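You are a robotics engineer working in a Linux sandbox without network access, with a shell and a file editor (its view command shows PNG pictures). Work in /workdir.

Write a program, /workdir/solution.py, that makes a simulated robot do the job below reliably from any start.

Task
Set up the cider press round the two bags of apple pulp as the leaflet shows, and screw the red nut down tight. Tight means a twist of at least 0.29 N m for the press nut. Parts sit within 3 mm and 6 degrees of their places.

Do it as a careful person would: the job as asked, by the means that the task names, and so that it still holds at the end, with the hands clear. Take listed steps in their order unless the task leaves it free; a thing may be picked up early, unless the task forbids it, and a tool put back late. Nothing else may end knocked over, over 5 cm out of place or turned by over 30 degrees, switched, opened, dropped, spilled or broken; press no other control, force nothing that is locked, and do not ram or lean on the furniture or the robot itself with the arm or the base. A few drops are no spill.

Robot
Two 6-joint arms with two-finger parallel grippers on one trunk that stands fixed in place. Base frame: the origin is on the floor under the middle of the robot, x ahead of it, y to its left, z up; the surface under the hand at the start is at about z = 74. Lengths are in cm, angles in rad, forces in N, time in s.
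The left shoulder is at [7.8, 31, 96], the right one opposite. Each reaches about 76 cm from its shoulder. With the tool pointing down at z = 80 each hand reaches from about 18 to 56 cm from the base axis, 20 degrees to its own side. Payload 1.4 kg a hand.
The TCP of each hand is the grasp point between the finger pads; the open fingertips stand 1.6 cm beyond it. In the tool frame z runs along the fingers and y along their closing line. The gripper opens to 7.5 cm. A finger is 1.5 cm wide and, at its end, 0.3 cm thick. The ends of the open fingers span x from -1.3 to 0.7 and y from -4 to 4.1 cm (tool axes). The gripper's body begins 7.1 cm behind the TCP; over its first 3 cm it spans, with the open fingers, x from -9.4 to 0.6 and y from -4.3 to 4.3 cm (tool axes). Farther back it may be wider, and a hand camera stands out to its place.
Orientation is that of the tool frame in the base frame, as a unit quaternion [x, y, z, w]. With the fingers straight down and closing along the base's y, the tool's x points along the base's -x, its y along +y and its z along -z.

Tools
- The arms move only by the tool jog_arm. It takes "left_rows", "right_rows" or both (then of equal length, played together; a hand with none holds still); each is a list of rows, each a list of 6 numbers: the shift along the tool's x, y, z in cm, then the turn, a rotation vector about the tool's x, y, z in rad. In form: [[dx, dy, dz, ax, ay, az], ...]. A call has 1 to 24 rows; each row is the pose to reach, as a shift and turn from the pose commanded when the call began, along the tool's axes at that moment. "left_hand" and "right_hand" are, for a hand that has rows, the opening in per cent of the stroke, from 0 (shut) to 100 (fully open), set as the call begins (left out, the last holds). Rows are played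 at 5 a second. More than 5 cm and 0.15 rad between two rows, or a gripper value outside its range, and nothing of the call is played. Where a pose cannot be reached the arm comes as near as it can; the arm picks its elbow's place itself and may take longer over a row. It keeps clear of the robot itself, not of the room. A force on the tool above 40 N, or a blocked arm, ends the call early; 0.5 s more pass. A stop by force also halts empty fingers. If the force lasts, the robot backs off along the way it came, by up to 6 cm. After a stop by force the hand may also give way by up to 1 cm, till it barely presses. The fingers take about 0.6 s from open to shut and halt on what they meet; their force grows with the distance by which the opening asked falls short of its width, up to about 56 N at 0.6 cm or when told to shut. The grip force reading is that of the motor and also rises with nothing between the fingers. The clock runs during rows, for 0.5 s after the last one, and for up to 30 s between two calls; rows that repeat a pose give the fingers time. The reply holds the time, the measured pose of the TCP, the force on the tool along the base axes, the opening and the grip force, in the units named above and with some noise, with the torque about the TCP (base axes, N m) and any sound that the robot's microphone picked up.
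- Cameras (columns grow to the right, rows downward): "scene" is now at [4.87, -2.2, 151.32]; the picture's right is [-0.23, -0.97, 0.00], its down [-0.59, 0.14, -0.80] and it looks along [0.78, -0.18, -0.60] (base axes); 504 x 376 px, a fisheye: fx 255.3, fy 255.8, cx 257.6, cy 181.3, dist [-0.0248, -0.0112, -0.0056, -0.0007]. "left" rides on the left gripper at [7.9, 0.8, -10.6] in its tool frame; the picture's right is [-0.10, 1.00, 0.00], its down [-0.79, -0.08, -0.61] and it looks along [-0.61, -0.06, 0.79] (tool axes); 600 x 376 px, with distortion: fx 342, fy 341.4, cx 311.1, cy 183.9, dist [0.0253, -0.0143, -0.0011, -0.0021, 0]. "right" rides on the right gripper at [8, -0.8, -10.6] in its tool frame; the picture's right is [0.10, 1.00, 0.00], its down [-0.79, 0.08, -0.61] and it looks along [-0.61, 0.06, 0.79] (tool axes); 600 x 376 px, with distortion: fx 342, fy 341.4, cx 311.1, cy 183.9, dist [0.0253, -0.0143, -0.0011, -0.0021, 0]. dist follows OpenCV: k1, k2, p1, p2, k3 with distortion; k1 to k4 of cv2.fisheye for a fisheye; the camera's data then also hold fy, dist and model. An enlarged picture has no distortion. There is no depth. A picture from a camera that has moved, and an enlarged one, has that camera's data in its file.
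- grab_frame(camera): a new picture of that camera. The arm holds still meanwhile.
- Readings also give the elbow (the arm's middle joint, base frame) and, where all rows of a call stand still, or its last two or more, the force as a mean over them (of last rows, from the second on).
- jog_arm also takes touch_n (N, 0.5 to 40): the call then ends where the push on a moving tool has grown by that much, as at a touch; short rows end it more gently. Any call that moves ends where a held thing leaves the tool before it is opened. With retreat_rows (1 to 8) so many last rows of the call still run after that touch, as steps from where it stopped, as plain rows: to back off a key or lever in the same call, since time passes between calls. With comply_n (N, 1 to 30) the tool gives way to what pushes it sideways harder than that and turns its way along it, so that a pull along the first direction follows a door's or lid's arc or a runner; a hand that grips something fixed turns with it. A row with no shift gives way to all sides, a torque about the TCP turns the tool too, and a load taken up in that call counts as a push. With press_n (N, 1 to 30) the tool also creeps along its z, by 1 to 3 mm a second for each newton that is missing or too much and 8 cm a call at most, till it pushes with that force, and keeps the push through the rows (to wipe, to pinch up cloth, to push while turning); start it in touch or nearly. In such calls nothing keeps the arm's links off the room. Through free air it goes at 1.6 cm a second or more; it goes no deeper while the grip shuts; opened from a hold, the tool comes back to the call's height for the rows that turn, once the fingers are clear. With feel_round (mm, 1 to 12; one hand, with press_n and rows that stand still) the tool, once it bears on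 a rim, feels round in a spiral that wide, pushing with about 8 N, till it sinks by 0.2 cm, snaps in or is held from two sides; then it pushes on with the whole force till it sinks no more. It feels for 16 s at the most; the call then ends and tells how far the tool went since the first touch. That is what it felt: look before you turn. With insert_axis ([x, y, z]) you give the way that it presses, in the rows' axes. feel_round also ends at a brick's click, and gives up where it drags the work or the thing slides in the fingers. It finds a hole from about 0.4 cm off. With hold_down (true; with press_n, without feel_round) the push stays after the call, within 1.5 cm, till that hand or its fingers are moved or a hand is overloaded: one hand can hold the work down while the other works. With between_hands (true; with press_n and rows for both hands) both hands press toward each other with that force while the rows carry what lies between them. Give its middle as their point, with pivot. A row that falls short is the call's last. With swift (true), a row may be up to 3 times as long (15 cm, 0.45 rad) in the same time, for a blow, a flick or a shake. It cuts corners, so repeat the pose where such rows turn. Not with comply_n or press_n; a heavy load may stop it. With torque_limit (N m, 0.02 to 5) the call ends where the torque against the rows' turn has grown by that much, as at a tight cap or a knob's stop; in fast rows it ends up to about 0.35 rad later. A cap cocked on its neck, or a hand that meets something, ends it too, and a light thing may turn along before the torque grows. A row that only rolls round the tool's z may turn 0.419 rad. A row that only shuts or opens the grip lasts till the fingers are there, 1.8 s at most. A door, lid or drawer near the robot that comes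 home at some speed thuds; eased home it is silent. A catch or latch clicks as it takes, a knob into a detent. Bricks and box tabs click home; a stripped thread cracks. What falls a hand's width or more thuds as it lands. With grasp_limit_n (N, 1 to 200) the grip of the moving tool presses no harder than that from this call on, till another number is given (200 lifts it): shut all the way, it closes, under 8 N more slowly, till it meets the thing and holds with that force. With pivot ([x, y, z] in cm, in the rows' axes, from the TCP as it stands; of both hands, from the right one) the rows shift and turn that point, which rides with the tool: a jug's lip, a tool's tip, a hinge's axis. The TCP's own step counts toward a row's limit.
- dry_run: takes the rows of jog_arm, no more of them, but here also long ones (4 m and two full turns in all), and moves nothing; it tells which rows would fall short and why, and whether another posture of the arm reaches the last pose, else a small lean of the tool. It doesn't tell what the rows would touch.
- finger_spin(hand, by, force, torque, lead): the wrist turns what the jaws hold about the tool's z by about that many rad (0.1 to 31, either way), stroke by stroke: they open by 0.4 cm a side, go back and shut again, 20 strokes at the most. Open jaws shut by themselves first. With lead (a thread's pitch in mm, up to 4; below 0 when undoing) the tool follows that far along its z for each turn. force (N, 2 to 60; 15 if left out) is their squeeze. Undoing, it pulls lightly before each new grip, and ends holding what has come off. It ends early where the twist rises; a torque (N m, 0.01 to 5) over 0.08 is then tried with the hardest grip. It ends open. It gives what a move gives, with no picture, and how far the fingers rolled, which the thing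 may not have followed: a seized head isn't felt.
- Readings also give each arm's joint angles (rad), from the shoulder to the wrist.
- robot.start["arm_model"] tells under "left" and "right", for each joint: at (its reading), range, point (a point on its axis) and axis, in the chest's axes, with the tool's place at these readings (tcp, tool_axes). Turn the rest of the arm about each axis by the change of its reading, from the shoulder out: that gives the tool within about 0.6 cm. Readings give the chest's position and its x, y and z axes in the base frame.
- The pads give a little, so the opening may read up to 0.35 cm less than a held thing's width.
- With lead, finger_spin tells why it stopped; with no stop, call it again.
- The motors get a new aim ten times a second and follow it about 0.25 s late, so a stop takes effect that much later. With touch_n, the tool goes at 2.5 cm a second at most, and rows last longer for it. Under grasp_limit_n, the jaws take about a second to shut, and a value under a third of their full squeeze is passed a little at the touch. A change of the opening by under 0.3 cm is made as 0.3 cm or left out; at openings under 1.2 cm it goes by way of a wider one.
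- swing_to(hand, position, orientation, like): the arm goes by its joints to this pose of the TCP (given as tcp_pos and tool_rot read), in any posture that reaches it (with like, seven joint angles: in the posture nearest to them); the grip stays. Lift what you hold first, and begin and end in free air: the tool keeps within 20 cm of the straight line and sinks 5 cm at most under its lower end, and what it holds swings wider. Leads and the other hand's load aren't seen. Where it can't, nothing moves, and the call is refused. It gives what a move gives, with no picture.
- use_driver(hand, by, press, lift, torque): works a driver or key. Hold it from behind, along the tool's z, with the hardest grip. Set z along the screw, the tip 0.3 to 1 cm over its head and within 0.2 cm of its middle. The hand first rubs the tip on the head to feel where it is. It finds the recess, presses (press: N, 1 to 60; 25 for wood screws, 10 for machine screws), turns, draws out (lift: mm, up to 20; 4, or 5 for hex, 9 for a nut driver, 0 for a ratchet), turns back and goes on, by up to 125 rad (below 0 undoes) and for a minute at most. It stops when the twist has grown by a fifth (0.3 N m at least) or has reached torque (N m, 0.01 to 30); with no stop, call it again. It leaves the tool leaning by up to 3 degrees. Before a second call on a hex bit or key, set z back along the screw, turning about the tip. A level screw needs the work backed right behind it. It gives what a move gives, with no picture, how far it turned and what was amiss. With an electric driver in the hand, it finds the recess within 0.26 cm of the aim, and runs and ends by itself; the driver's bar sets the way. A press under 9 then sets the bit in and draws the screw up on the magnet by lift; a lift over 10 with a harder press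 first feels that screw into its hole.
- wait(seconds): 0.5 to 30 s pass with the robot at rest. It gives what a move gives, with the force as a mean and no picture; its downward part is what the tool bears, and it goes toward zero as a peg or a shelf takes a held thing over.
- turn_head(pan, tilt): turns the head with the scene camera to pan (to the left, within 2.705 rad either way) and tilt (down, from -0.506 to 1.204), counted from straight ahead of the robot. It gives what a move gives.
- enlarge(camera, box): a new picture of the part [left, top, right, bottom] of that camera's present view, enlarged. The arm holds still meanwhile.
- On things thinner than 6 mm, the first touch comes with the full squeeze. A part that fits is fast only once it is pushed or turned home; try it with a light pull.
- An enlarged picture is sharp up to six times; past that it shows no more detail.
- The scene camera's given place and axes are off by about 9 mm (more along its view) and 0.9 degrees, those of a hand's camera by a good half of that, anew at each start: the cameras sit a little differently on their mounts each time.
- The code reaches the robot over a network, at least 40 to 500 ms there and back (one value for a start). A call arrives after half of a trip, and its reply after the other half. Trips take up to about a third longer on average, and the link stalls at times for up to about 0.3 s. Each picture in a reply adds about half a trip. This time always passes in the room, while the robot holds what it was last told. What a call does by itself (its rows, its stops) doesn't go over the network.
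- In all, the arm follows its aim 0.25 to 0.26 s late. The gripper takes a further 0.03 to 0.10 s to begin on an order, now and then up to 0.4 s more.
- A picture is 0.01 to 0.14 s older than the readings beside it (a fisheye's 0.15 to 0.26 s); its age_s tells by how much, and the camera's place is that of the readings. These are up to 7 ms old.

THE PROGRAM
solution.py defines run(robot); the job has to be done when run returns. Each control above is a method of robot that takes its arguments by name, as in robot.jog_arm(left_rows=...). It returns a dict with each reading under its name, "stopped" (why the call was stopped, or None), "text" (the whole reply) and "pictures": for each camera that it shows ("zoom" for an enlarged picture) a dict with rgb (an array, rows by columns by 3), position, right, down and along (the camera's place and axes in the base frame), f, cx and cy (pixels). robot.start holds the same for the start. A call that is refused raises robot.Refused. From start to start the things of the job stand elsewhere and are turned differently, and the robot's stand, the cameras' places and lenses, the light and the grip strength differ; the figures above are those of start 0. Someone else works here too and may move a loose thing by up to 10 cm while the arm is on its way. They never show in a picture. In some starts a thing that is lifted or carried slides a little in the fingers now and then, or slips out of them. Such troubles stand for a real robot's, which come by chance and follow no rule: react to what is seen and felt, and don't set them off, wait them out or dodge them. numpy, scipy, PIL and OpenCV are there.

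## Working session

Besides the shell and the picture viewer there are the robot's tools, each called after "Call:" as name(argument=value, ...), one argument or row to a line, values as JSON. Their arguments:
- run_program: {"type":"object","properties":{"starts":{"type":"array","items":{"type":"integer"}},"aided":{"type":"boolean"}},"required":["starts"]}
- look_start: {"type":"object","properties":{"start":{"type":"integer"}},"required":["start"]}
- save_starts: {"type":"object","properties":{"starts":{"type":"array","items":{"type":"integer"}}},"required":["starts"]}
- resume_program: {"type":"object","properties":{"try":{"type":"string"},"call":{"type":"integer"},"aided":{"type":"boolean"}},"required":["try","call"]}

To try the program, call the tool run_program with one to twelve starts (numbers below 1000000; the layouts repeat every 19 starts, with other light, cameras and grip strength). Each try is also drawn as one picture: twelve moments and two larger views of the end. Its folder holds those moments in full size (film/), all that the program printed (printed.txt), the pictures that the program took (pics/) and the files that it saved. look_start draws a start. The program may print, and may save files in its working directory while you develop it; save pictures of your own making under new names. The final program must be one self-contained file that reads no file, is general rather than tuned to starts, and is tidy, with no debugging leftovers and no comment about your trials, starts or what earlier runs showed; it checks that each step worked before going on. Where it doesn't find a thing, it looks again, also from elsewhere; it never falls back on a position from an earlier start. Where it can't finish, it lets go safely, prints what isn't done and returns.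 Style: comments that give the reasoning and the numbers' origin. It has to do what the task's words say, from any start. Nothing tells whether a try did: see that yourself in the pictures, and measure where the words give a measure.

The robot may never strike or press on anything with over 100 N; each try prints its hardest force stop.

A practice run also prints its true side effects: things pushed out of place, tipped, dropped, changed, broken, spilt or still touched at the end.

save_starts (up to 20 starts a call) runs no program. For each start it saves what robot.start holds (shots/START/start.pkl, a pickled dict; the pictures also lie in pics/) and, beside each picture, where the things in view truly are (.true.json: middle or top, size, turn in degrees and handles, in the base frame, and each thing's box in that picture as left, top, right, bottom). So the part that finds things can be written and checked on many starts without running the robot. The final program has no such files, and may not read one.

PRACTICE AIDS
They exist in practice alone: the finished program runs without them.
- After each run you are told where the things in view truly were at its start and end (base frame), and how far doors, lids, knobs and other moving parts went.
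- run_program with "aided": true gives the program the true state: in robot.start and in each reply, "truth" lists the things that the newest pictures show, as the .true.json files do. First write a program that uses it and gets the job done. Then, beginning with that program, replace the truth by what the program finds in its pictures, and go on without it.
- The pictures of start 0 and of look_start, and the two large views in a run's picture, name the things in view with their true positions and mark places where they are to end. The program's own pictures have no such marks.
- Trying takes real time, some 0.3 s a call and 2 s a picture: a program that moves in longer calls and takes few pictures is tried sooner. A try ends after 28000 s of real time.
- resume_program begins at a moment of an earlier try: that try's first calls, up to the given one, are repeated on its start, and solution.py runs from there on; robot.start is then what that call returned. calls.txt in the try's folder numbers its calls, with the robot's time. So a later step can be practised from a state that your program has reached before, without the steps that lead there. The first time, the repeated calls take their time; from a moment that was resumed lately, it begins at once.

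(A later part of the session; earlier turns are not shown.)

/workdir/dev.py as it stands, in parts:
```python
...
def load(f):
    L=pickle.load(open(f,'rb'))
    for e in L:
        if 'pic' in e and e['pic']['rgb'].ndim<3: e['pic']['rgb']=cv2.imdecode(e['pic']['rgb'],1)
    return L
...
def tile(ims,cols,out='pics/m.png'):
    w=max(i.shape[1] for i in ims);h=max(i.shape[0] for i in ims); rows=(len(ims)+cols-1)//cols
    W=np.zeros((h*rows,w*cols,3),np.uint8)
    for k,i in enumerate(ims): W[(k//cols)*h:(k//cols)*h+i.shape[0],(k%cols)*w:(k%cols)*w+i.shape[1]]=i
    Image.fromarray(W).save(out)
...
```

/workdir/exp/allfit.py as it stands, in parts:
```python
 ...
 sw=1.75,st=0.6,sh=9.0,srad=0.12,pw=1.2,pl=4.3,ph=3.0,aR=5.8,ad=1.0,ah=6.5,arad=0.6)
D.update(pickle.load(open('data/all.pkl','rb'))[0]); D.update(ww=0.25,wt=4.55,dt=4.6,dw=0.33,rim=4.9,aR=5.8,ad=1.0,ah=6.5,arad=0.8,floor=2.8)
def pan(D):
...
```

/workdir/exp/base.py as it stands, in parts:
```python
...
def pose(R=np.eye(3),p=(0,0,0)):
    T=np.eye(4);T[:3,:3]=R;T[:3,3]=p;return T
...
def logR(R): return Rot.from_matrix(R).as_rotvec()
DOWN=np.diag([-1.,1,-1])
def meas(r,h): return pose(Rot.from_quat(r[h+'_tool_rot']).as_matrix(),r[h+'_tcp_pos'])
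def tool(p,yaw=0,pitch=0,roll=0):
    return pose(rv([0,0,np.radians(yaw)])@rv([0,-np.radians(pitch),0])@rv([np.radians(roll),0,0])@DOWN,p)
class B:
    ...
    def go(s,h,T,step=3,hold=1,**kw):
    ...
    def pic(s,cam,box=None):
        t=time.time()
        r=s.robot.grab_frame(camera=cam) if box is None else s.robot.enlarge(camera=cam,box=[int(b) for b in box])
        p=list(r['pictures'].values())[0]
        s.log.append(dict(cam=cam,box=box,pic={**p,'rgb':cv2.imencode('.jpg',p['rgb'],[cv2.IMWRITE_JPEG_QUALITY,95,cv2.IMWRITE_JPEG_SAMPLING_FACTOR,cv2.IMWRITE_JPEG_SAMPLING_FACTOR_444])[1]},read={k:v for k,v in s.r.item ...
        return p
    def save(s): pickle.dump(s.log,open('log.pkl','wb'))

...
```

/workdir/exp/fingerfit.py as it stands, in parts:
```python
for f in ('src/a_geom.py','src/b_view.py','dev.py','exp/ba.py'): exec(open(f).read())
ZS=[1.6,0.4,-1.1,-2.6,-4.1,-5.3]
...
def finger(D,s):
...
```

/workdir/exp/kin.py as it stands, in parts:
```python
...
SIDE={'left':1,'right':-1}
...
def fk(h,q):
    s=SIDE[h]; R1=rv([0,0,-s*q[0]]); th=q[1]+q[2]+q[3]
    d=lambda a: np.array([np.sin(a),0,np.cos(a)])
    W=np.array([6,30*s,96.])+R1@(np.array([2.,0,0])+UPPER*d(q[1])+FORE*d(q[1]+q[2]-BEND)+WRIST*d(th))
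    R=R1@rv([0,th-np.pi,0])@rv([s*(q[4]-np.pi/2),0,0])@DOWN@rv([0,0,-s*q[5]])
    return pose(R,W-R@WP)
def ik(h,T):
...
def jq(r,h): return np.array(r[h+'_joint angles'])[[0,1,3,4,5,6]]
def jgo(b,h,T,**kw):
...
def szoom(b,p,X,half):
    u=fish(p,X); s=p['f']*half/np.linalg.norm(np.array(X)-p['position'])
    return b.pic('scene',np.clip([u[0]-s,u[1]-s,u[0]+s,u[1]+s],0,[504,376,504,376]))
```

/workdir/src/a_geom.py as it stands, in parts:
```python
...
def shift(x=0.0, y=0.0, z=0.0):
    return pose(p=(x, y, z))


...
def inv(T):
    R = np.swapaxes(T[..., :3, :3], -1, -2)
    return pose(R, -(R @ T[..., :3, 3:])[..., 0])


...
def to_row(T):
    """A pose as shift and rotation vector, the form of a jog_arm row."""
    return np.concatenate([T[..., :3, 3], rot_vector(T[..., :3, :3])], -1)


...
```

View /workdir/pics/m2.png

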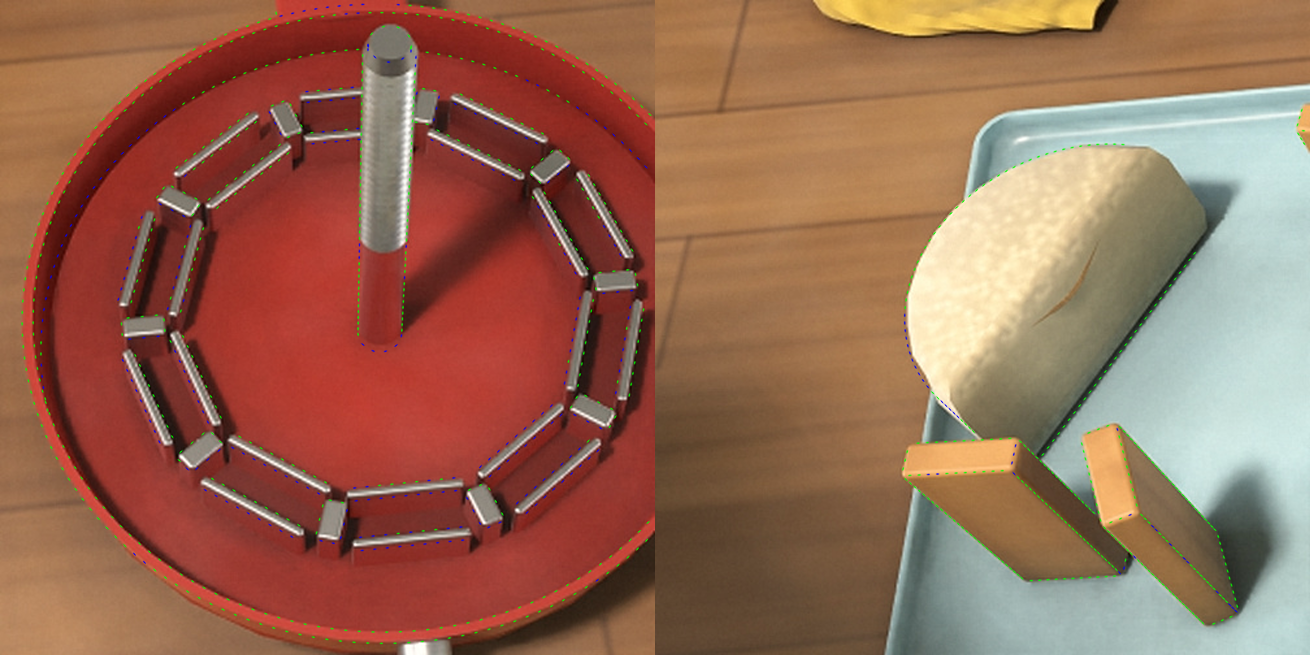

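```bash
cd /workdir
cat > /tmp/t.py <<'E'
for f in ('src/a_geom.py','src/b_view.py','dev.py','exp/ba.py'): exec(open(f).read())
rv=rot; exec(open('exp/kin.py').read().split('def jgo')[0].replace('DOWN','np.diag([-1.,1,-1])'))
D,I=pickle.load(open('data/all.pkl','rb'))
def jac(h,q): 
    T=fk(h,q); return np.array([to_row(inv(T)@fk(h,q+1e-5*e))/1e-5 for e in np.eye(6)]).T
for n in(4,9):
  for h in('left','right'):
    R=[x for x in I if x[0]==n and x[1]==h]
    Q=np.array([jq(x[3],h) for x in R]); E=np.array([to_row(inv(fk(h,q))@x[5]) for q,x in zip(Q,R)])
    print(n,h,len(R),'agree',np.mean([x[6][0] for x in R]).round(2),'mean',E.mean(0)[:3],np.degrees(E.mean(0)[3:]),'sd',E.std(0)[:3],np.degrees(E.std(0)[3:]))
    W=np.r_[1,1,1,15,15,15]
    def lin(feat,name):
        A=np.array([feat(q) for q in Q]); A2=(A*W[:,None]).reshape(-1,A.shape[2]); y=(E*W).ravel()
        x=np.linalg.solve(A2.T@A2+1e-3*np.eye(A.shape[2]),A2.T@y); r=E-A@x
        print('  ',name,'res',r.std(0)[:3],np.degrees(r.std(0)[3:]),'x',x); return r
    def base(q):
        T=fk(h,q); return np.array([to_row(inv(T)@shift(*e*1e-3)@T)*1e3 for e in np.eye(3)]).T
    def grav(q):
        J=jac(h,q); T=fk(h,q); tau=(T[:3,:3]@J[:3])[2]; return (J*tau/30)[:,1:5]
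    lin(lambda q:np.c_[jac(h,q),base(q)],'joint')
    r=lin(lambda q:np.c_[jac(h,q),base(q),grav(q)],'joint+grav')
    r2=lin(lambda q:np.c_[jac(h,q),base(q),grav(q),np.eye(6)[:,:5]],'joint+grav+tool')
    if n==4 and h=='left':
        for x,e,q in zip(R[10:23],r2[10:23],Q[10:23]): print('    ',x[4][:3,3],(fk(h,q)[:3,3]-x[4][:3,3]).round(2),(fk(h,q)[:3,:3]@e[:3]).round(2),np.degrees(e[3:]).round(2),((q-ik(h,x[4])[0])*1000).round())
E
python3 /tmp/t.py
```

```text
4 left 34 agree 0.86 mean [ 0.216  0.074 -0.037] [-0.206  0.773 -1.918] sd [0.225 0.305 0.194] [0.797 0.441 0.336]
   joint res [0.075 0.122 0.133] [0.2   0.214 0.17 ] x [-0.004  0.004  0.005  0.014 -0.     0.028  0.162  0.09   0.183]
   joint+grav res [0.064 0.084 0.098] [0.181 0.226 0.172] x [-0.004 -0.01  -0.008  0.019 -0.001  0.027  0.192  0.026  0.021 -0.01  -0.011 -0.01  -0.01 ]
   joint+grav+tool res [0.066 0.077 0.097] [0.166 0.23  0.169] x [-0.005 -0.01  -0.006  0.02  -0.002  0.027  0.255  0.007 -0.184 -0.011 -0.009 -0.005 -0.003  0.004 -0.036 -0.198 -0.002 -0.001]
     [30.615 14.548 99.337] [-0.12  0.18 -0.06] [-0.01 -0.04  0.09] [ 0.08 -0.09  0.05] [-1. -4.  6.  2.  6.  2.]
     [30.765 14.548 99.337] [-0.13  0.12 -0.03] [-0.03 -0.04  0.06] [0.06 0.   0.03] [ 1. -5.  6.  1.  6.  4.]
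     [30.915 14.548 99.337] [-0.07  0.1   0.02] [-0.03 -0.04  0.1 ] [ 0.07 -0.07 -0.02] [ 1. -5.  4. -0.  6.  2.]
     [31.215 14.548 99.337] [-0.03 -0.01  0.02] [-0.03 -0.04  0.08] [ 0.06 -0.01 -0.07] [ 4. -4.  3. -3.  6.  4.]
     [31.715 14.548 99.337] [-0.   -0.04 -0.  ] [-0.02 -0.06  0.06] [ 0.08 -0.07  0.1 ] [ 4. -4.  3. -5.  7.  7.]
     [31.565 14.548 99.337] [ 0.1  -0.02  0.  ] [-0.03 -0.06  0.07] [ 0.07 -0.07  0.09] [ 2.  1. -3. -1.  7.  5.]
     [31.415 14.548 99.337] [ 0.22 -0.07  0.  ] [-0.01 -0.01  0.07] [ 0.07 -0.07 -0.02] [ 2.  7. -9. -0.  7.  3.]
     [31.115 14.548 99.337] [ 0.08  0.06 -0.06] [0.04 0.03 0.01] [ 0.04  0.   -0.16] [ 1.  5. -4.  2.  6. -1.]
     [30.615 14.548 99.337] [ 0.08  0.17 -0.04] [0.07 0.07 0.05] [ 0.04 -0.03 -0.22] [-3.  3. -3.  4.  6. -2.]
     [30.615 14.848 99.337] [ 0.08 -0.02 -0.04] [-0.    0.01  0.05] [ 0.05  0.01 -0.1 ] [ 3.  6. -6.  3.  7.  3.]
     [30.615 15.548 99.337] [ 0.15 -0.07 -0.06] [-0.   -0.01  0.08] [-0.01 -0.08  0.03] [ 2.  8. -7.  1.  5.  4.]
     [30.615 15.248 99.337] [ 0.07  0.1  -0.06] [0.07 0.11 0.08] [-0.02 -0.12 -0.19] [-2.  3. -2.  2.  4. -3.]
     [30.615 14.548 99.337] [-0.17  0.21  0.03] [0.05 0.07 0.09] [-0.02 -0.16 -0.13] [-3. -7.  6.  4.  2. -2.]
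4 right 34 agree 0.81 mean [ 0.127  0.068 -0.385] [-0.963 -0.796  1.887] sd [0.196 0.182 0.115] [0.663 1.2   0.226]
   joint res [0.07  0.074 0.045] [0.137 0.189 0.123] x [-0.009 -0.001  0.012 -0.02  -0.032  0.027 -0.337 -0.566  0.459]
   joint+grav res [0.052 0.07  0.042] [0.147 0.161 0.119] x [-0.009 -0.006  0.009 -0.019 -0.032  0.028 -0.298 -0.545  0.416 -0.004 -0.003 -0.012 -0.01 ]
   joint+grav+tool res [0.051 0.061 0.046] [0.1   0.133 0.122] x [-0.008 -0.007  0.005 -0.012 -0.034  0.028 -0.18  -0.478  0.035 -0.004 -0.002 -0.007 -0.002  0.027 -0.02  -0.278  0.004 -0.001]
9 left 34 agree 0.84 mean [-0.291  0.079 -0.313] [-0.533 -0.992  4.673] sd [0.493 0.23  0.177] [0.959 0.584 0.392]
   joint res [0.085 0.075 0.086] [0.143 0.117 0.114] x [-0.003  0.005  0.014 -0.047 -0.004 -0.079 -0.978 -0.225  0.693]
   joint+grav res [0.08  0.066 0.082] [0.144 0.155 0.119] x [-0.003 -0.01   0.02  -0.044 -0.004 -0.079 -0.867 -0.249  0.523 -0.009  0.007 -0.014 -0.012]
   joint+grav+tool res [0.081 0.062 0.085] [0.111 0.113 0.115] x [-0.002 -0.005  0.016 -0.04  -0.003 -0.078 -0.847 -0.229  0.388 -0.007  0.007 -0.01  -0.001 -0.032 -0.028 -0.123 -0.001 -0.003]
9 right 34 agree 0.81 mean [-0.    -0.037 -0.337] [ 0.582 -0.384 -1.907] sd [0.139 0.099 0.167] [0.46  0.442 0.227]
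   joint res [0.09  0.064 0.089] [0.192 0.158 0.126] x [-0.001  0.006  0.004 -0.024  0.005 -0.034 -0.718 -0.032  0.483]
   joint+grav res [0.078 0.054 0.092] [0.203 0.148 0.129] x [ 0.001 -0.008  0.02  -0.031  0.005 -0.032 -0.573 -0.031  0.591 -0.008  0.006 -0.018 -0.008]
   joint+grav+tool res [0.076 0.051 0.091] [0.185 0.114 0.136] x [ 0.    -0.007  0.019 -0.023  0.006 -0.032 -0.458  0.069  0.264 -0.007  0.01  -0.017  0.004  0.024  0.005 -0.222  0.003 -0.004]
```

```bash
cd /workdir
cat > exp/e4.py <<'E'
def run(robot):
    b=B(robot); b.quiet=1
    park={h:tool([22,47*s,100],45*s) for h,s in SIDE.items()}
    for h in SIDE: jgo(b,h,park[h])
    robot.turn_head(pan=0,tilt=1.0)
    sp=b.pic('scene')
    szoom(b,sp,[48,0,76],48)
    for x,half in ((32,22),(63,22)):
        for y in (-37,0,37): szoom(b,sp,[x,y,77],half)
    tr=robot.start['truth']; tr=tr['things'] if isinstance(tr,dict) else tr
    for t in tr:
        if t['name']=='pulp bag' and t['centre'][0]<41:
            for yaw in (-80,0,80):
                T=tool(np.r_[t['centre'][:2],90],yaw,5)@pose(p=[-3,0,0])
                if ik('left',T)[1]>0.05 and T[0,3]>28:
                    jgo(b,'left',pose(p=[0,0,8])@T); b.go('left',T); b.pic('left'); b.go('left',pose(p=[0,0,8])@T)
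    b.save()
E
cat exp/base.py exp/kin.py exp/e4.py > solution.py
```

```text
(no output)
```

Call:
run_program(
  starts=[1,2,5,6,11,13,16,18],
  aided=true,
)

```text
start 1: the program ran to its end; ended at 35 s after 24 calls; force stops 0; side effects: none; picture: runs/008_start1/film.png
truly, at the start (base frame, cm): press pan middle [47.8, -0.2, 83.8], turned -89.0 degrees; oak stave middle [48.9, 32.1, 78.9], turned -158.0 degrees; oak stave middle [38.1, 27.7, 78.9], turned 122.0 degrees; oak stave middle [44.7, 27.5, 78.9], turned 109.0 degrees; oak stave middle [53.3, 27.2, 78.9], turned -92.0 degrees; oak stave middle [59.3, 27.0, 78.9], turned -92.0 degrees; oak stave middle [35.0, 20.8, 78.9], turned -92.0 degrees; oak stave middle [43.4, 18.5, 78.9], turned -104.0 degrees; oak stave middle [38.7, 22.6, 78.9], turned -133.0 degrees; oak stave middle [53.0, 20.2, 78.9], turned -92.0 degrees; oak stave middle [55.7, 22.1, 78.9], turned 85.0 degrees; basket hoop middle [54.3, -32.5, 75.3], turned -90.0 degrees; pulp bag middle [55.1, 37.1, 77.6], turned -2.0 degrees; half board middle [41.6, -35.2, 76.1], turned -90.0 degrees; press block middle [34.5, -21.0, 75.9], turned 0.0 degrees; pulp bag middle [38.5, 39.7, 77.6], turned -169.0 degrees
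truly, at the end (base frame, cm): press pan middle [47.8, -0.2, 83.8], turned -89.0 degrees; oak stave middle [48.9, 32.1, 78.9], turned -158.0 degrees; oak stave middle [38.1, 27.7, 78.9], turned 122.0 degrees; oak stave middle [44.7, 27.5, 78.9], turned 109.0 degrees; oak stave middle [53.3, 27.2, 78.9], turned -92.0 degrees; oak stave middle [59.3, 27.0, 78.9], turned -92.0 degrees; oak stave middle [35.0, 20.8, 78.9], turned -92.0 degrees; oak stave middle [43.4, 18.5, 78.9], turned -104.0 degrees; oak stave middle [38.7, 22.6, 78.9], turned -133.0 degrees; oak stave middle [53.0, 20.2, 78.9], turned -92.0 degrees; oak stave middle [55.7, 22.1, 78.9], turned 85.0 degrees; basket hoop middle [54.3, -32.5, 75.3], turned -90.0 degrees; pulp bag middle [55.1, 37.1, 77.6], turned -2.0 degrees; half board middle [41.6, -35.2, 76.1], turned -90.0 degrees; press block middle [34.5, -21.0, 75.9], turned 0.0 degrees; pulp bag middle [38.5, 39.7, 77.6], turned -169.0 degrees

start 2: the program ran to its end; ended at 26 s after 24 calls; force stops 0; side effects: none; picture: runs/008_start2/film.png
truly, at the start (base frame, cm): press pan middle [38.1, -14.0, 83.8], turned -94.0 degrees; oak stave middle [23.1, 12.0, 78.9], turned 67.0 degrees; oak stave middle [31.5, 13.0, 78.9], turned -90.0 degrees; oak stave middle [37.5, 13.0, 78.9], turned -90.0 degrees; oak stave middle [40.8, 14.5, 78.9], turned -117.0 degrees; oak stave middle [55.4, -3.7, 78.5], turned 66.0 degrees; oak stave middle [25.5, 6.0, 78.9], turned -90.0 degrees; oak stave middle [28.9, 3.6, 78.9], turned 58.0 degrees; oak stave middle [40.7, 3.6, 78.9], turned 81.0 degrees; oak stave middle [43.5, 6.0, 78.9], turned -90.0 degrees; oak stave middle [47.6, 3.7, 78.9], turned 118.0 degrees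; basket hoop middle [44.3, -47.5, 75.3], turned -90.0 degrees; pulp bag middle [45.0, 23.0, 77.6], turned 0.0 degrees; half board middle [31.6, -50.2, 76.1], turned -90.0 degrees; press block middle [24.5, -36.0, 75.9], turned 0.0 degrees; pulp bag middle [31.4, 23.1, 77.6], turned -55.0 degrees
truly, at the end (base frame, cm): press pan middle [38.1, -14.0, 83.8], turned -94.0 degrees; oak stave middle [23.1, 12.0, 78.9], turned 67.0 degrees; oak stave middle [31.5, 13.0, 78.9], turned -90.0 degrees; oak stave middle [37.5, 13.0, 78.9], turned -90.0 degrees; oak stave middle [40.8, 14.5, 78.9], turned -117.0 degrees; oak stave middle [55.4, -3.7, 78.5], turned 66.0 degrees; oak stave middle [25.5, 6.0, 78.9], turned -90.0 degrees; oak stave middle [28.9, 3.6, 78.9], turned 58.0 degrees; oak stave middle [40.7, 3.6, 78.9], turned 81.0 degrees; oak stave middle [43.5, 6.0, 78.9], turned -90.0 degrees; oak stave middle [47.6, 3.7, 78.9], turned 118.0 degrees; basket hoop middle [44.3, -47.5, 75.3], turned -90.0 degrees; pulp bag middle [45.0, 23.0, 77.6], turned 0.0 degrees; half board middle [31.6, -50.2, 76.1], turned -90.0 degrees; press block middle [24.5, -36.0, 75.9], turned 0.0 degrees; pulp bag middle [31.4, 23.1, 77.6], turned -55.0 degrees

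start 5: the program ran to its end; ended at 7 s after 11 calls; force stops 0; side effects: none; picture: runs/008_start5/film.png
truly, at the start (base frame, cm): press pan middle [57.0, -8.4, 83.8], turned 88.0 degrees; oak stave middle [38.6, 19.8, 78.9], turned -98.0 degrees; oak stave middle [42.5, 15.9, 78.9], turned 67.0 degrees; oak stave middle [52.0, 23.0, 78.9], turned 3.0 degrees; oak stave middle [46.9, 35.9, 78.5], turned 177.0 degrees; oak stave middle [67.6, 15.1, 78.9], turned 73.0 degrees; oak stave middle [40.5, 11.0, 78.9], turned -90.0 degrees; oak stave middle [46.5, 11.0, 78.9], turned -90.0 degrees; oak stave middle [52.5, 11.0, 78.9], turned -90.0 degrees; oak stave middle [49.9, 13.8, 78.9], turned 93.0 degrees; oak stave middle [64.5, 11.0, 78.9], turned -90.0 degrees; basket hoop middle [59.3, -42.5, 75.3], turned -90.0 degrees; pulp bag middle [61.8, 27.6, 77.6], turned -53.0 degrees; half board middle [46.6, -45.2, 76.1], turned -90.0 degrees; press block middle [39.5, -31.0, 75.9], turned 0.0 degrees; pulp bag middle [45.0, 28.0, 77.6], turned 0.0 degrees
truly, at the end (base frame, cm): press pan middle [57.0, -8.4, 83.8], turned 88.0 degrees; oak stave middle [38.6, 19.8, 78.9], turned -98.0 degrees; oak stave middle [42.5, 15.9, 78.9], turned 67.0 degrees; oak stave middle [52.0, 23.0, 78.9], turned 3.0 degrees; oak stave middle [46.9, 35.9, 78.5], turned 177.0 degrees; oak stave middle [67.6, 15.1, 78.9], turned 73.0 degrees; oak stave middle [40.5, 11.0, 78.9], turned -90.0 degrees; oak stave middle [46.5, 11.0, 78.9], turned -90.0 degrees; oak stave middle [52.5, 11.0, 78.9], turned -90.0 degrees; oak stave middle [49.9, 13.8, 78.9], turned 93.0 degrees; oak stave middle [64.5, 11.0, 78.9], turned -90.0 degrees; basket hoop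 middle [59.3, -42.5, 75.3], turned -90.0 degrees; pulp bag middle [61.8, 27.6, 77.6], turned -53.0 degrees; half board middle [46.6, -45.2, 76.1], turned -90.0 degrees; press block middle [39.5, -31.0, 75.9], turned 0.0 degrees; pulp bag middle [45.0, 28.0, 77.6], turned 0.0 degrees

start 6: the program ran to its end; ended at 37 s after 25 calls; force stops 0; side effects: none; picture: runs/008_start6/film.png
truly, at the start (base frame, cm): press pan middle [42.9, 4.4, 83.8], turned -92.0 degrees; oak stave middle [31.5, 37.2, 78.9], turned 155.0 degrees; oak stave middle [42.8, 39.3, 78.9], turned -100.0 degrees; oak stave middle [41.9, 51.4, 78.5], turned -111.0 degrees; oak stave middle [38.8, 38.7, 78.9], turned 13.0 degrees; oak stave middle [52.7, 32.2, 78.9], turned -91.0 degrees; oak stave middle [28.6, 25.5, 78.9], turned -91.0 degrees; oak stave middle [34.6, 25.4, 78.9], turned -91.0 degrees; oak stave middle [40.6, 25.3, 78.9], turned -91.0 degrees; oak stave middle [44.0, 26.8, 78.9], turned -114.0 degrees; oak stave middle [63.7, 19.0, 78.5], turned 93.0 degrees; basket hoop middle [49.3, -27.5, 75.3], turned -90.0 degrees; pulp bag middle [49.7, 41.5, 77.6], turned 64.0 degrees; half board middle [36.6, -30.2, 76.1], turned -90.0 degrees; press block middle [29.5, -16.0, 75.9], turned 0.0 degrees; pulp bag middle [30.0, 44.5, 77.6], turned 169.0 degrees
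truly, at the end (base frame, cm): press pan middle [42.9, 4.4, 83.8], turned -92.0 degrees; oak stave middle [31.5, 37.2, 78.9], turned 155.0 degrees; oak stave middle [42.8, 39.3, 78.9], turned -100.0 degrees; oak stave middle [41.9, 51.4, 78.5], turned -111.0 degrees; oak stave middle [38.8, 38.7, 78.9], turned 13.0 degrees; oak stave middle [52.7, 32.2, 78.9], turned -91.0 degrees; oak stave middle [28.6, 25.5, 78.9], turned -91.0 degrees; oak stave middle [34.6, 25.4, 78.9], turned -91.0 degrees; oak stave middle [40.6, 25.3, 78.9], turned -91.0 degrees; oak stave middle [44.0, 26.8, 78.9], turned -114.0 degrees; oak stave middle [63.7, 19.0, 78.5], turned 93.0 degrees; basket hoop middle [49.3, -27.5, 75.3], turned -90.0 degrees; pulp bag middle [49.7, 41.5, 77.6], turned 64.0 degrees; half board middle [36.6, -30.2, 76.1], turned -90.0 degrees; press block middle [29.5, -16.0, 75.9], turned 0.0 degrees; pulp bag middle [30.0, 44.5, 77.6], turned 169.0 degrees

start 11: the program ran to its end; ended at 8 s after 11 calls; force stops 0; side effects: none; picture: runs/008_start11/film.png
truly, at the start (base frame, cm): press pan middle [46.4, -10.6, 83.8], turned -87.0 degrees; oak stave middle [31.8, 27.2, 78.9], turned -28.0 degrees; oak stave middle [48.6, 19.7, 78.9], turned -134.0 degrees; oak stave middle [36.5, 15.7, 78.9], turned 96.0 degrees; oak stave middle [37.3, 24.5, 78.9], turned 120.0 degrees; oak stave middle [71.7, 6.1, 78.5], turned 124.0 degrees; oak stave middle [30.8, 9.2, 78.9], turned 87.0 degrees; oak stave middle [48.5, 12.1, 78.9], turned -95.0 degrees; oak stave middle [45.3, 11.6, 78.9], turned -89.0 degrees; oak stave middle [51.3, 11.7, 78.9], turned -89.0 degrees; oak stave middle [57.3, 11.7, 78.9], turned -89.0 degrees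; basket hoop middle [54.3, -42.5, 75.3], turned -90.0 degrees; pulp bag middle [54.9, 30.0, 77.6], turned -51.0 degrees; half board middle [41.6, -45.2, 76.1], turned -90.0 degrees; press block middle [34.5, -31.0, 75.9], turned 0.0 degrees; pulp bag middle [43.2, 29.0, 77.6], turned -90.0 degrees
truly, at the end (base frame, cm): press pan middle [46.4, -10.6, 83.8], turned -87.0 degrees; oak stave middle [31.8, 27.2, 78.9], turned -28.0 degrees; oak stave middle [48.6, 19.7, 78.9], turned -134.0 degrees; oak stave middle [36.5, 15.7, 78.9], turned 96.0 degrees; oak stave middle [37.3, 24.5, 78.9], turned 120.0 degrees; oak stave middle [71.7, 6.1, 78.5], turned 124.0 degrees; oak stave middle [30.8, 9.2, 78.9], turned 87.0 degrees; oak stave middle [48.5, 12.1, 78.9], turned -95.0 degrees; oak stave middle [45.3, 11.6, 78.9], turned -89.0 degrees; oak stave middle [51.3, 11.7, 78.9], turned -89.0 degrees; oak stave middle [57.3, 11.7, 78.9], turned -89.0 degrees; basket hoop middle [54.3, -42.5, 75.3], turned -90.0 degrees; pulp bag middle [54.9, 30.0, 77.6], turned -51.0 degrees; half board middle [41.6, -45.2, 76.1], turned -90.0 degrees; press block middle [34.5, -31.0, 75.9], turned 0.0 degrees; pulp bag middle [43.2, 29.0, 77.6], turned -90.0 degrees

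start 13: the program ran to its end; ended at 7 s after 11 calls; force stops 0; side effects: none; picture: runs/008_start13/film.png
truly, at the start (base frame, cm): press pan middle [51.7, -15.6, 83.8], turned -94.0 degrees; oak stave middle [44.2, 18.3, 78.9], turned -123.0 degrees; oak stave middle [48.6, 17.1, 78.9], turned -55.0 degrees; oak stave middle [51.9, 14.8, 78.9], turned -90.0 degrees; oak stave middle [37.4, 19.1, 78.9], turned -83.0 degrees; oak stave middle [76.8, 1.7, 78.5], turned 57.0 degrees; oak stave middle [39.9, 7.8, 78.9], turned -90.0 degrees; oak stave middle [45.9, 7.8, 78.9], turned -90.0 degrees; oak stave middle [49.7, 7.2, 78.9], turned 106.0 degrees; oak stave middle [57.9, 7.8, 78.9], turned -90.0 degrees; oak stave middle [61.5, 8.7, 78.9], turned 69.0 degrees; basket hoop middle [59.3, -47.5, 75.3], turned -90.0 degrees; pulp bag middle [59.4, 24.8, 77.6], turned 0.0 degrees; half board middle [46.6, -50.2, 76.1], turned -90.0 degrees; press block middle [39.5, -36.0, 75.9], turned 0.0 degrees; pulp bag middle [44.4, 24.7, 77.6], turned 0.0 degrees
truly, at the end (base frame, cm): press pan middle [51.7, -15.6, 83.8], turned -94.0 degrees; oak stave middle [44.2, 18.3, 78.9], turned -123.0 degrees; oak stave middle [48.6, 17.1, 78.9], turned -55.0 degrees; oak stave middle [51.9, 14.8, 78.9], turned -90.0 degrees; oak stave middle [37.4, 19.1, 78.9], turned -83.0 degrees; oak stave middle [76.8, 1.7, 78.5], turned 57.0 degrees; oak stave middle [39.9, 7.8, 78.9], turned -90.0 degrees; oak stave middle [45.9, 7.8, 78.9], turned -90.0 degrees; oak stave middle [49.7, 7.2, 78.9], turned 106.0 degrees; oak stave middle [57.9, 7.8, 78.9], turned -90.0 degrees; oak stave middle [61.5, 8.7, 78.9], turned 69.0 degrees; basket hoop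 middle [59.3, -47.5, 75.3], turned -90.0 degrees; pulp bag middle [59.4, 24.8, 77.6], turned 0.0 degrees; half board middle [46.6, -50.2, 76.1], turned -90.0 degrees; press block middle [39.5, -36.0, 75.9], turned 0.0 degrees; pulp bag middle [44.4, 24.7, 77.6], turned 0.0 degrees

start 16: the program ran to its end; ended at 34 s after 24 calls; force stops 0; side effects: none; picture: runs/008_start16/film.png
truly, at the start (base frame, cm): press pan middle [40.6, 4.7, 83.8], turned -87.0 degrees; oak stave middle [23.2, 35.6, 78.9], turned 37.0 degrees; oak stave middle [29.0, 51.1, 78.5], turned -11.0 degrees; oak stave middle [36.7, 48.1, 78.9], turned -179.0 degrees; oak stave middle [38.2, 37.9, 78.9], turned 174.0 degrees; oak stave middle [49.5, 33.0, 78.9], turned -90.0 degrees; oak stave middle [25.5, 26.0, 78.9], turned -90.0 degrees; oak stave middle [31.5, 26.0, 78.9], turned -90.0 degrees; oak stave middle [37.5, 26.0, 78.9], turned -90.0 degrees; oak stave middle [35.9, 20.2, 78.5], turned 150.0 degrees; oak stave middle [52.7, 26.1, 78.9], turned -90.0 degrees; basket hoop middle [44.6, -27.3, 75.3], turned -87.0 degrees; pulp bag middle [50.9, 43.3, 77.6], turned -96.0 degrees; half board middle [32.0, -30.5, 76.1], turned -87.0 degrees; press block middle [24.3, -16.7, 75.9], turned 3.0 degrees; pulp bag middle [30.0, 43.0, 77.6], turned 0.0 degrees
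truly, at the end (base frame, cm): press pan middle [40.6, 4.7, 83.8], turned -87.0 degrees; oak stave middle [23.2, 35.6, 78.9], turned 37.0 degrees; oak stave middle [29.0, 51.1, 78.5], turned -11.0 degrees; oak stave middle [36.7, 48.1, 78.9], turned -179.0 degrees; oak stave middle [38.2, 37.9, 78.9], turned 174.0 degrees; oak stave middle [49.5, 33.0, 78.9], turned -90.0 degrees; oak stave middle [25.5, 26.0, 78.9], turned -90.0 degrees; oak stave middle [31.5, 26.0, 78.9], turned -90.0 degrees; oak stave middle [37.5, 26.0, 78.9], turned -90.0 degrees; oak stave middle [35.9, 20.2, 78.5], turned 150.0 degrees; oak stave middle [52.7, 26.1, 78.9], turned -90.0 degrees; basket hoop middle [44.6, -27.3, 75.3], turned -87.0 degrees; pulp bag middle [50.9, 43.3, 77.6], turned -96.0 degrees; half board middle [32.0, -30.5, 76.1], turned -87.0 degrees; press block middle [24.3, -16.7, 75.9], turned 3.0 degrees; pulp bag middle [30.0, 43.0, 77.6], turned 0.0 degrees

start 18: the program ran to its end; ended at 32 s after 24 calls; force stops 0; side effects: none; picture: runs/008_start18/film.png
truly, at the start (base frame, cm): press pan middle [32.2, -8.6, 83.8], turned -88.0 degrees; oak stave middle [20.4, 22.3, 78.9], turned 59.0 degrees; oak stave middle [26.5, 18.0, 78.9], turned -90.0 degrees; oak stave middle [29.9, 20.0, 78.9], turned -70.0 degrees; oak stave middle [37.2, 22.7, 78.9], turned 160.0 degrees; oak stave middle [44.5, 18.0, 78.9], turned -90.0 degrees; oak stave middle [20.5, 11.0, 78.9], turned -90.0 degrees; oak stave middle [26.5, 11.0, 78.9], turned -90.0 degrees; oak stave middle [23.6, 12.2, 78.9], turned 98.0 degrees; oak stave middle [38.5, 11.0, 78.9], turned -90.0 degrees; oak stave middle [46.9, 13.3, 78.9], turned -30.0 degrees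; basket hoop middle [39.3, -42.5, 75.3], turned -90.0 degrees; pulp bag middle [40.0, 28.0, 77.6], turned 0.0 degrees; half board middle [26.6, -45.2, 76.1], turned -90.0 degrees; press block middle [19.5, -31.0, 75.9], turned 0.0 degrees; pulp bag middle [25.0, 28.0, 77.6], turned 0.0 degrees
truly, at the end (base frame, cm): press pan middle [32.2, -8.6, 83.8], turned -88.0 degrees; oak stave middle [20.4, 22.3, 78.9], turned 59.0 degrees; oak stave middle [26.5, 18.0, 78.9], turned -90.0 degrees; oak stave middle [29.9, 20.0, 78.9], turned -70.0 degrees; oak stave middle [37.2, 22.7, 78.9], turned 160.0 degrees; oak stave middle [44.5, 18.0, 78.9], turned -90.0 degrees; oak stave middle [20.5, 11.0, 78.9], turned -90.0 degrees; oak stave middle [26.5, 11.0, 78.9], turned -90.0 degrees; oak stave middle [23.6, 12.2, 78.9], turned 98.0 degrees; oak stave middle [38.5, 11.0, 78.9], turned -90.0 degrees; oak stave middle [46.9, 13.3, 78.9], turned -30.0 degrees; basket hoop middle [39.3, -42.5, 75.3], turned -90.0 degrees; pulp bag middle [40.0, 28.0, 77.6], turned 0.0 degrees; half board middle [26.6, -45.2, 76.1], turned -90.0 degrees; press block middle [19.5, -31.0, 75.9], turned 0.0 degrees; pulp bag middle [25.0, 28.0, 77.6], turned 0.0 degrees
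```

```bash
cd /workdir; python3 - <<'E'
for f in ('src/a_geom.py','src/b_view.py','dev.py'): exec(open(f).read())
ims=[];bags=[]
for n in (1,2,5,6,11,13,16,18):
    L=load(f'runs/008_start{n}/log.pkl'); ims.append(L[1]['pic']['rgb']); bags+=[e['pic']['rgb'] for e in L[8:]]
print([round(e['pic']['f']) for e in L[1:8]],len(bags))
tile(ims,4); tile([b[:250,100:500] for b in bags[:12]],4,'pics/m2.png')
E
```

```text
[333, 657, 783, 649, 885, 988, 884] 15
```

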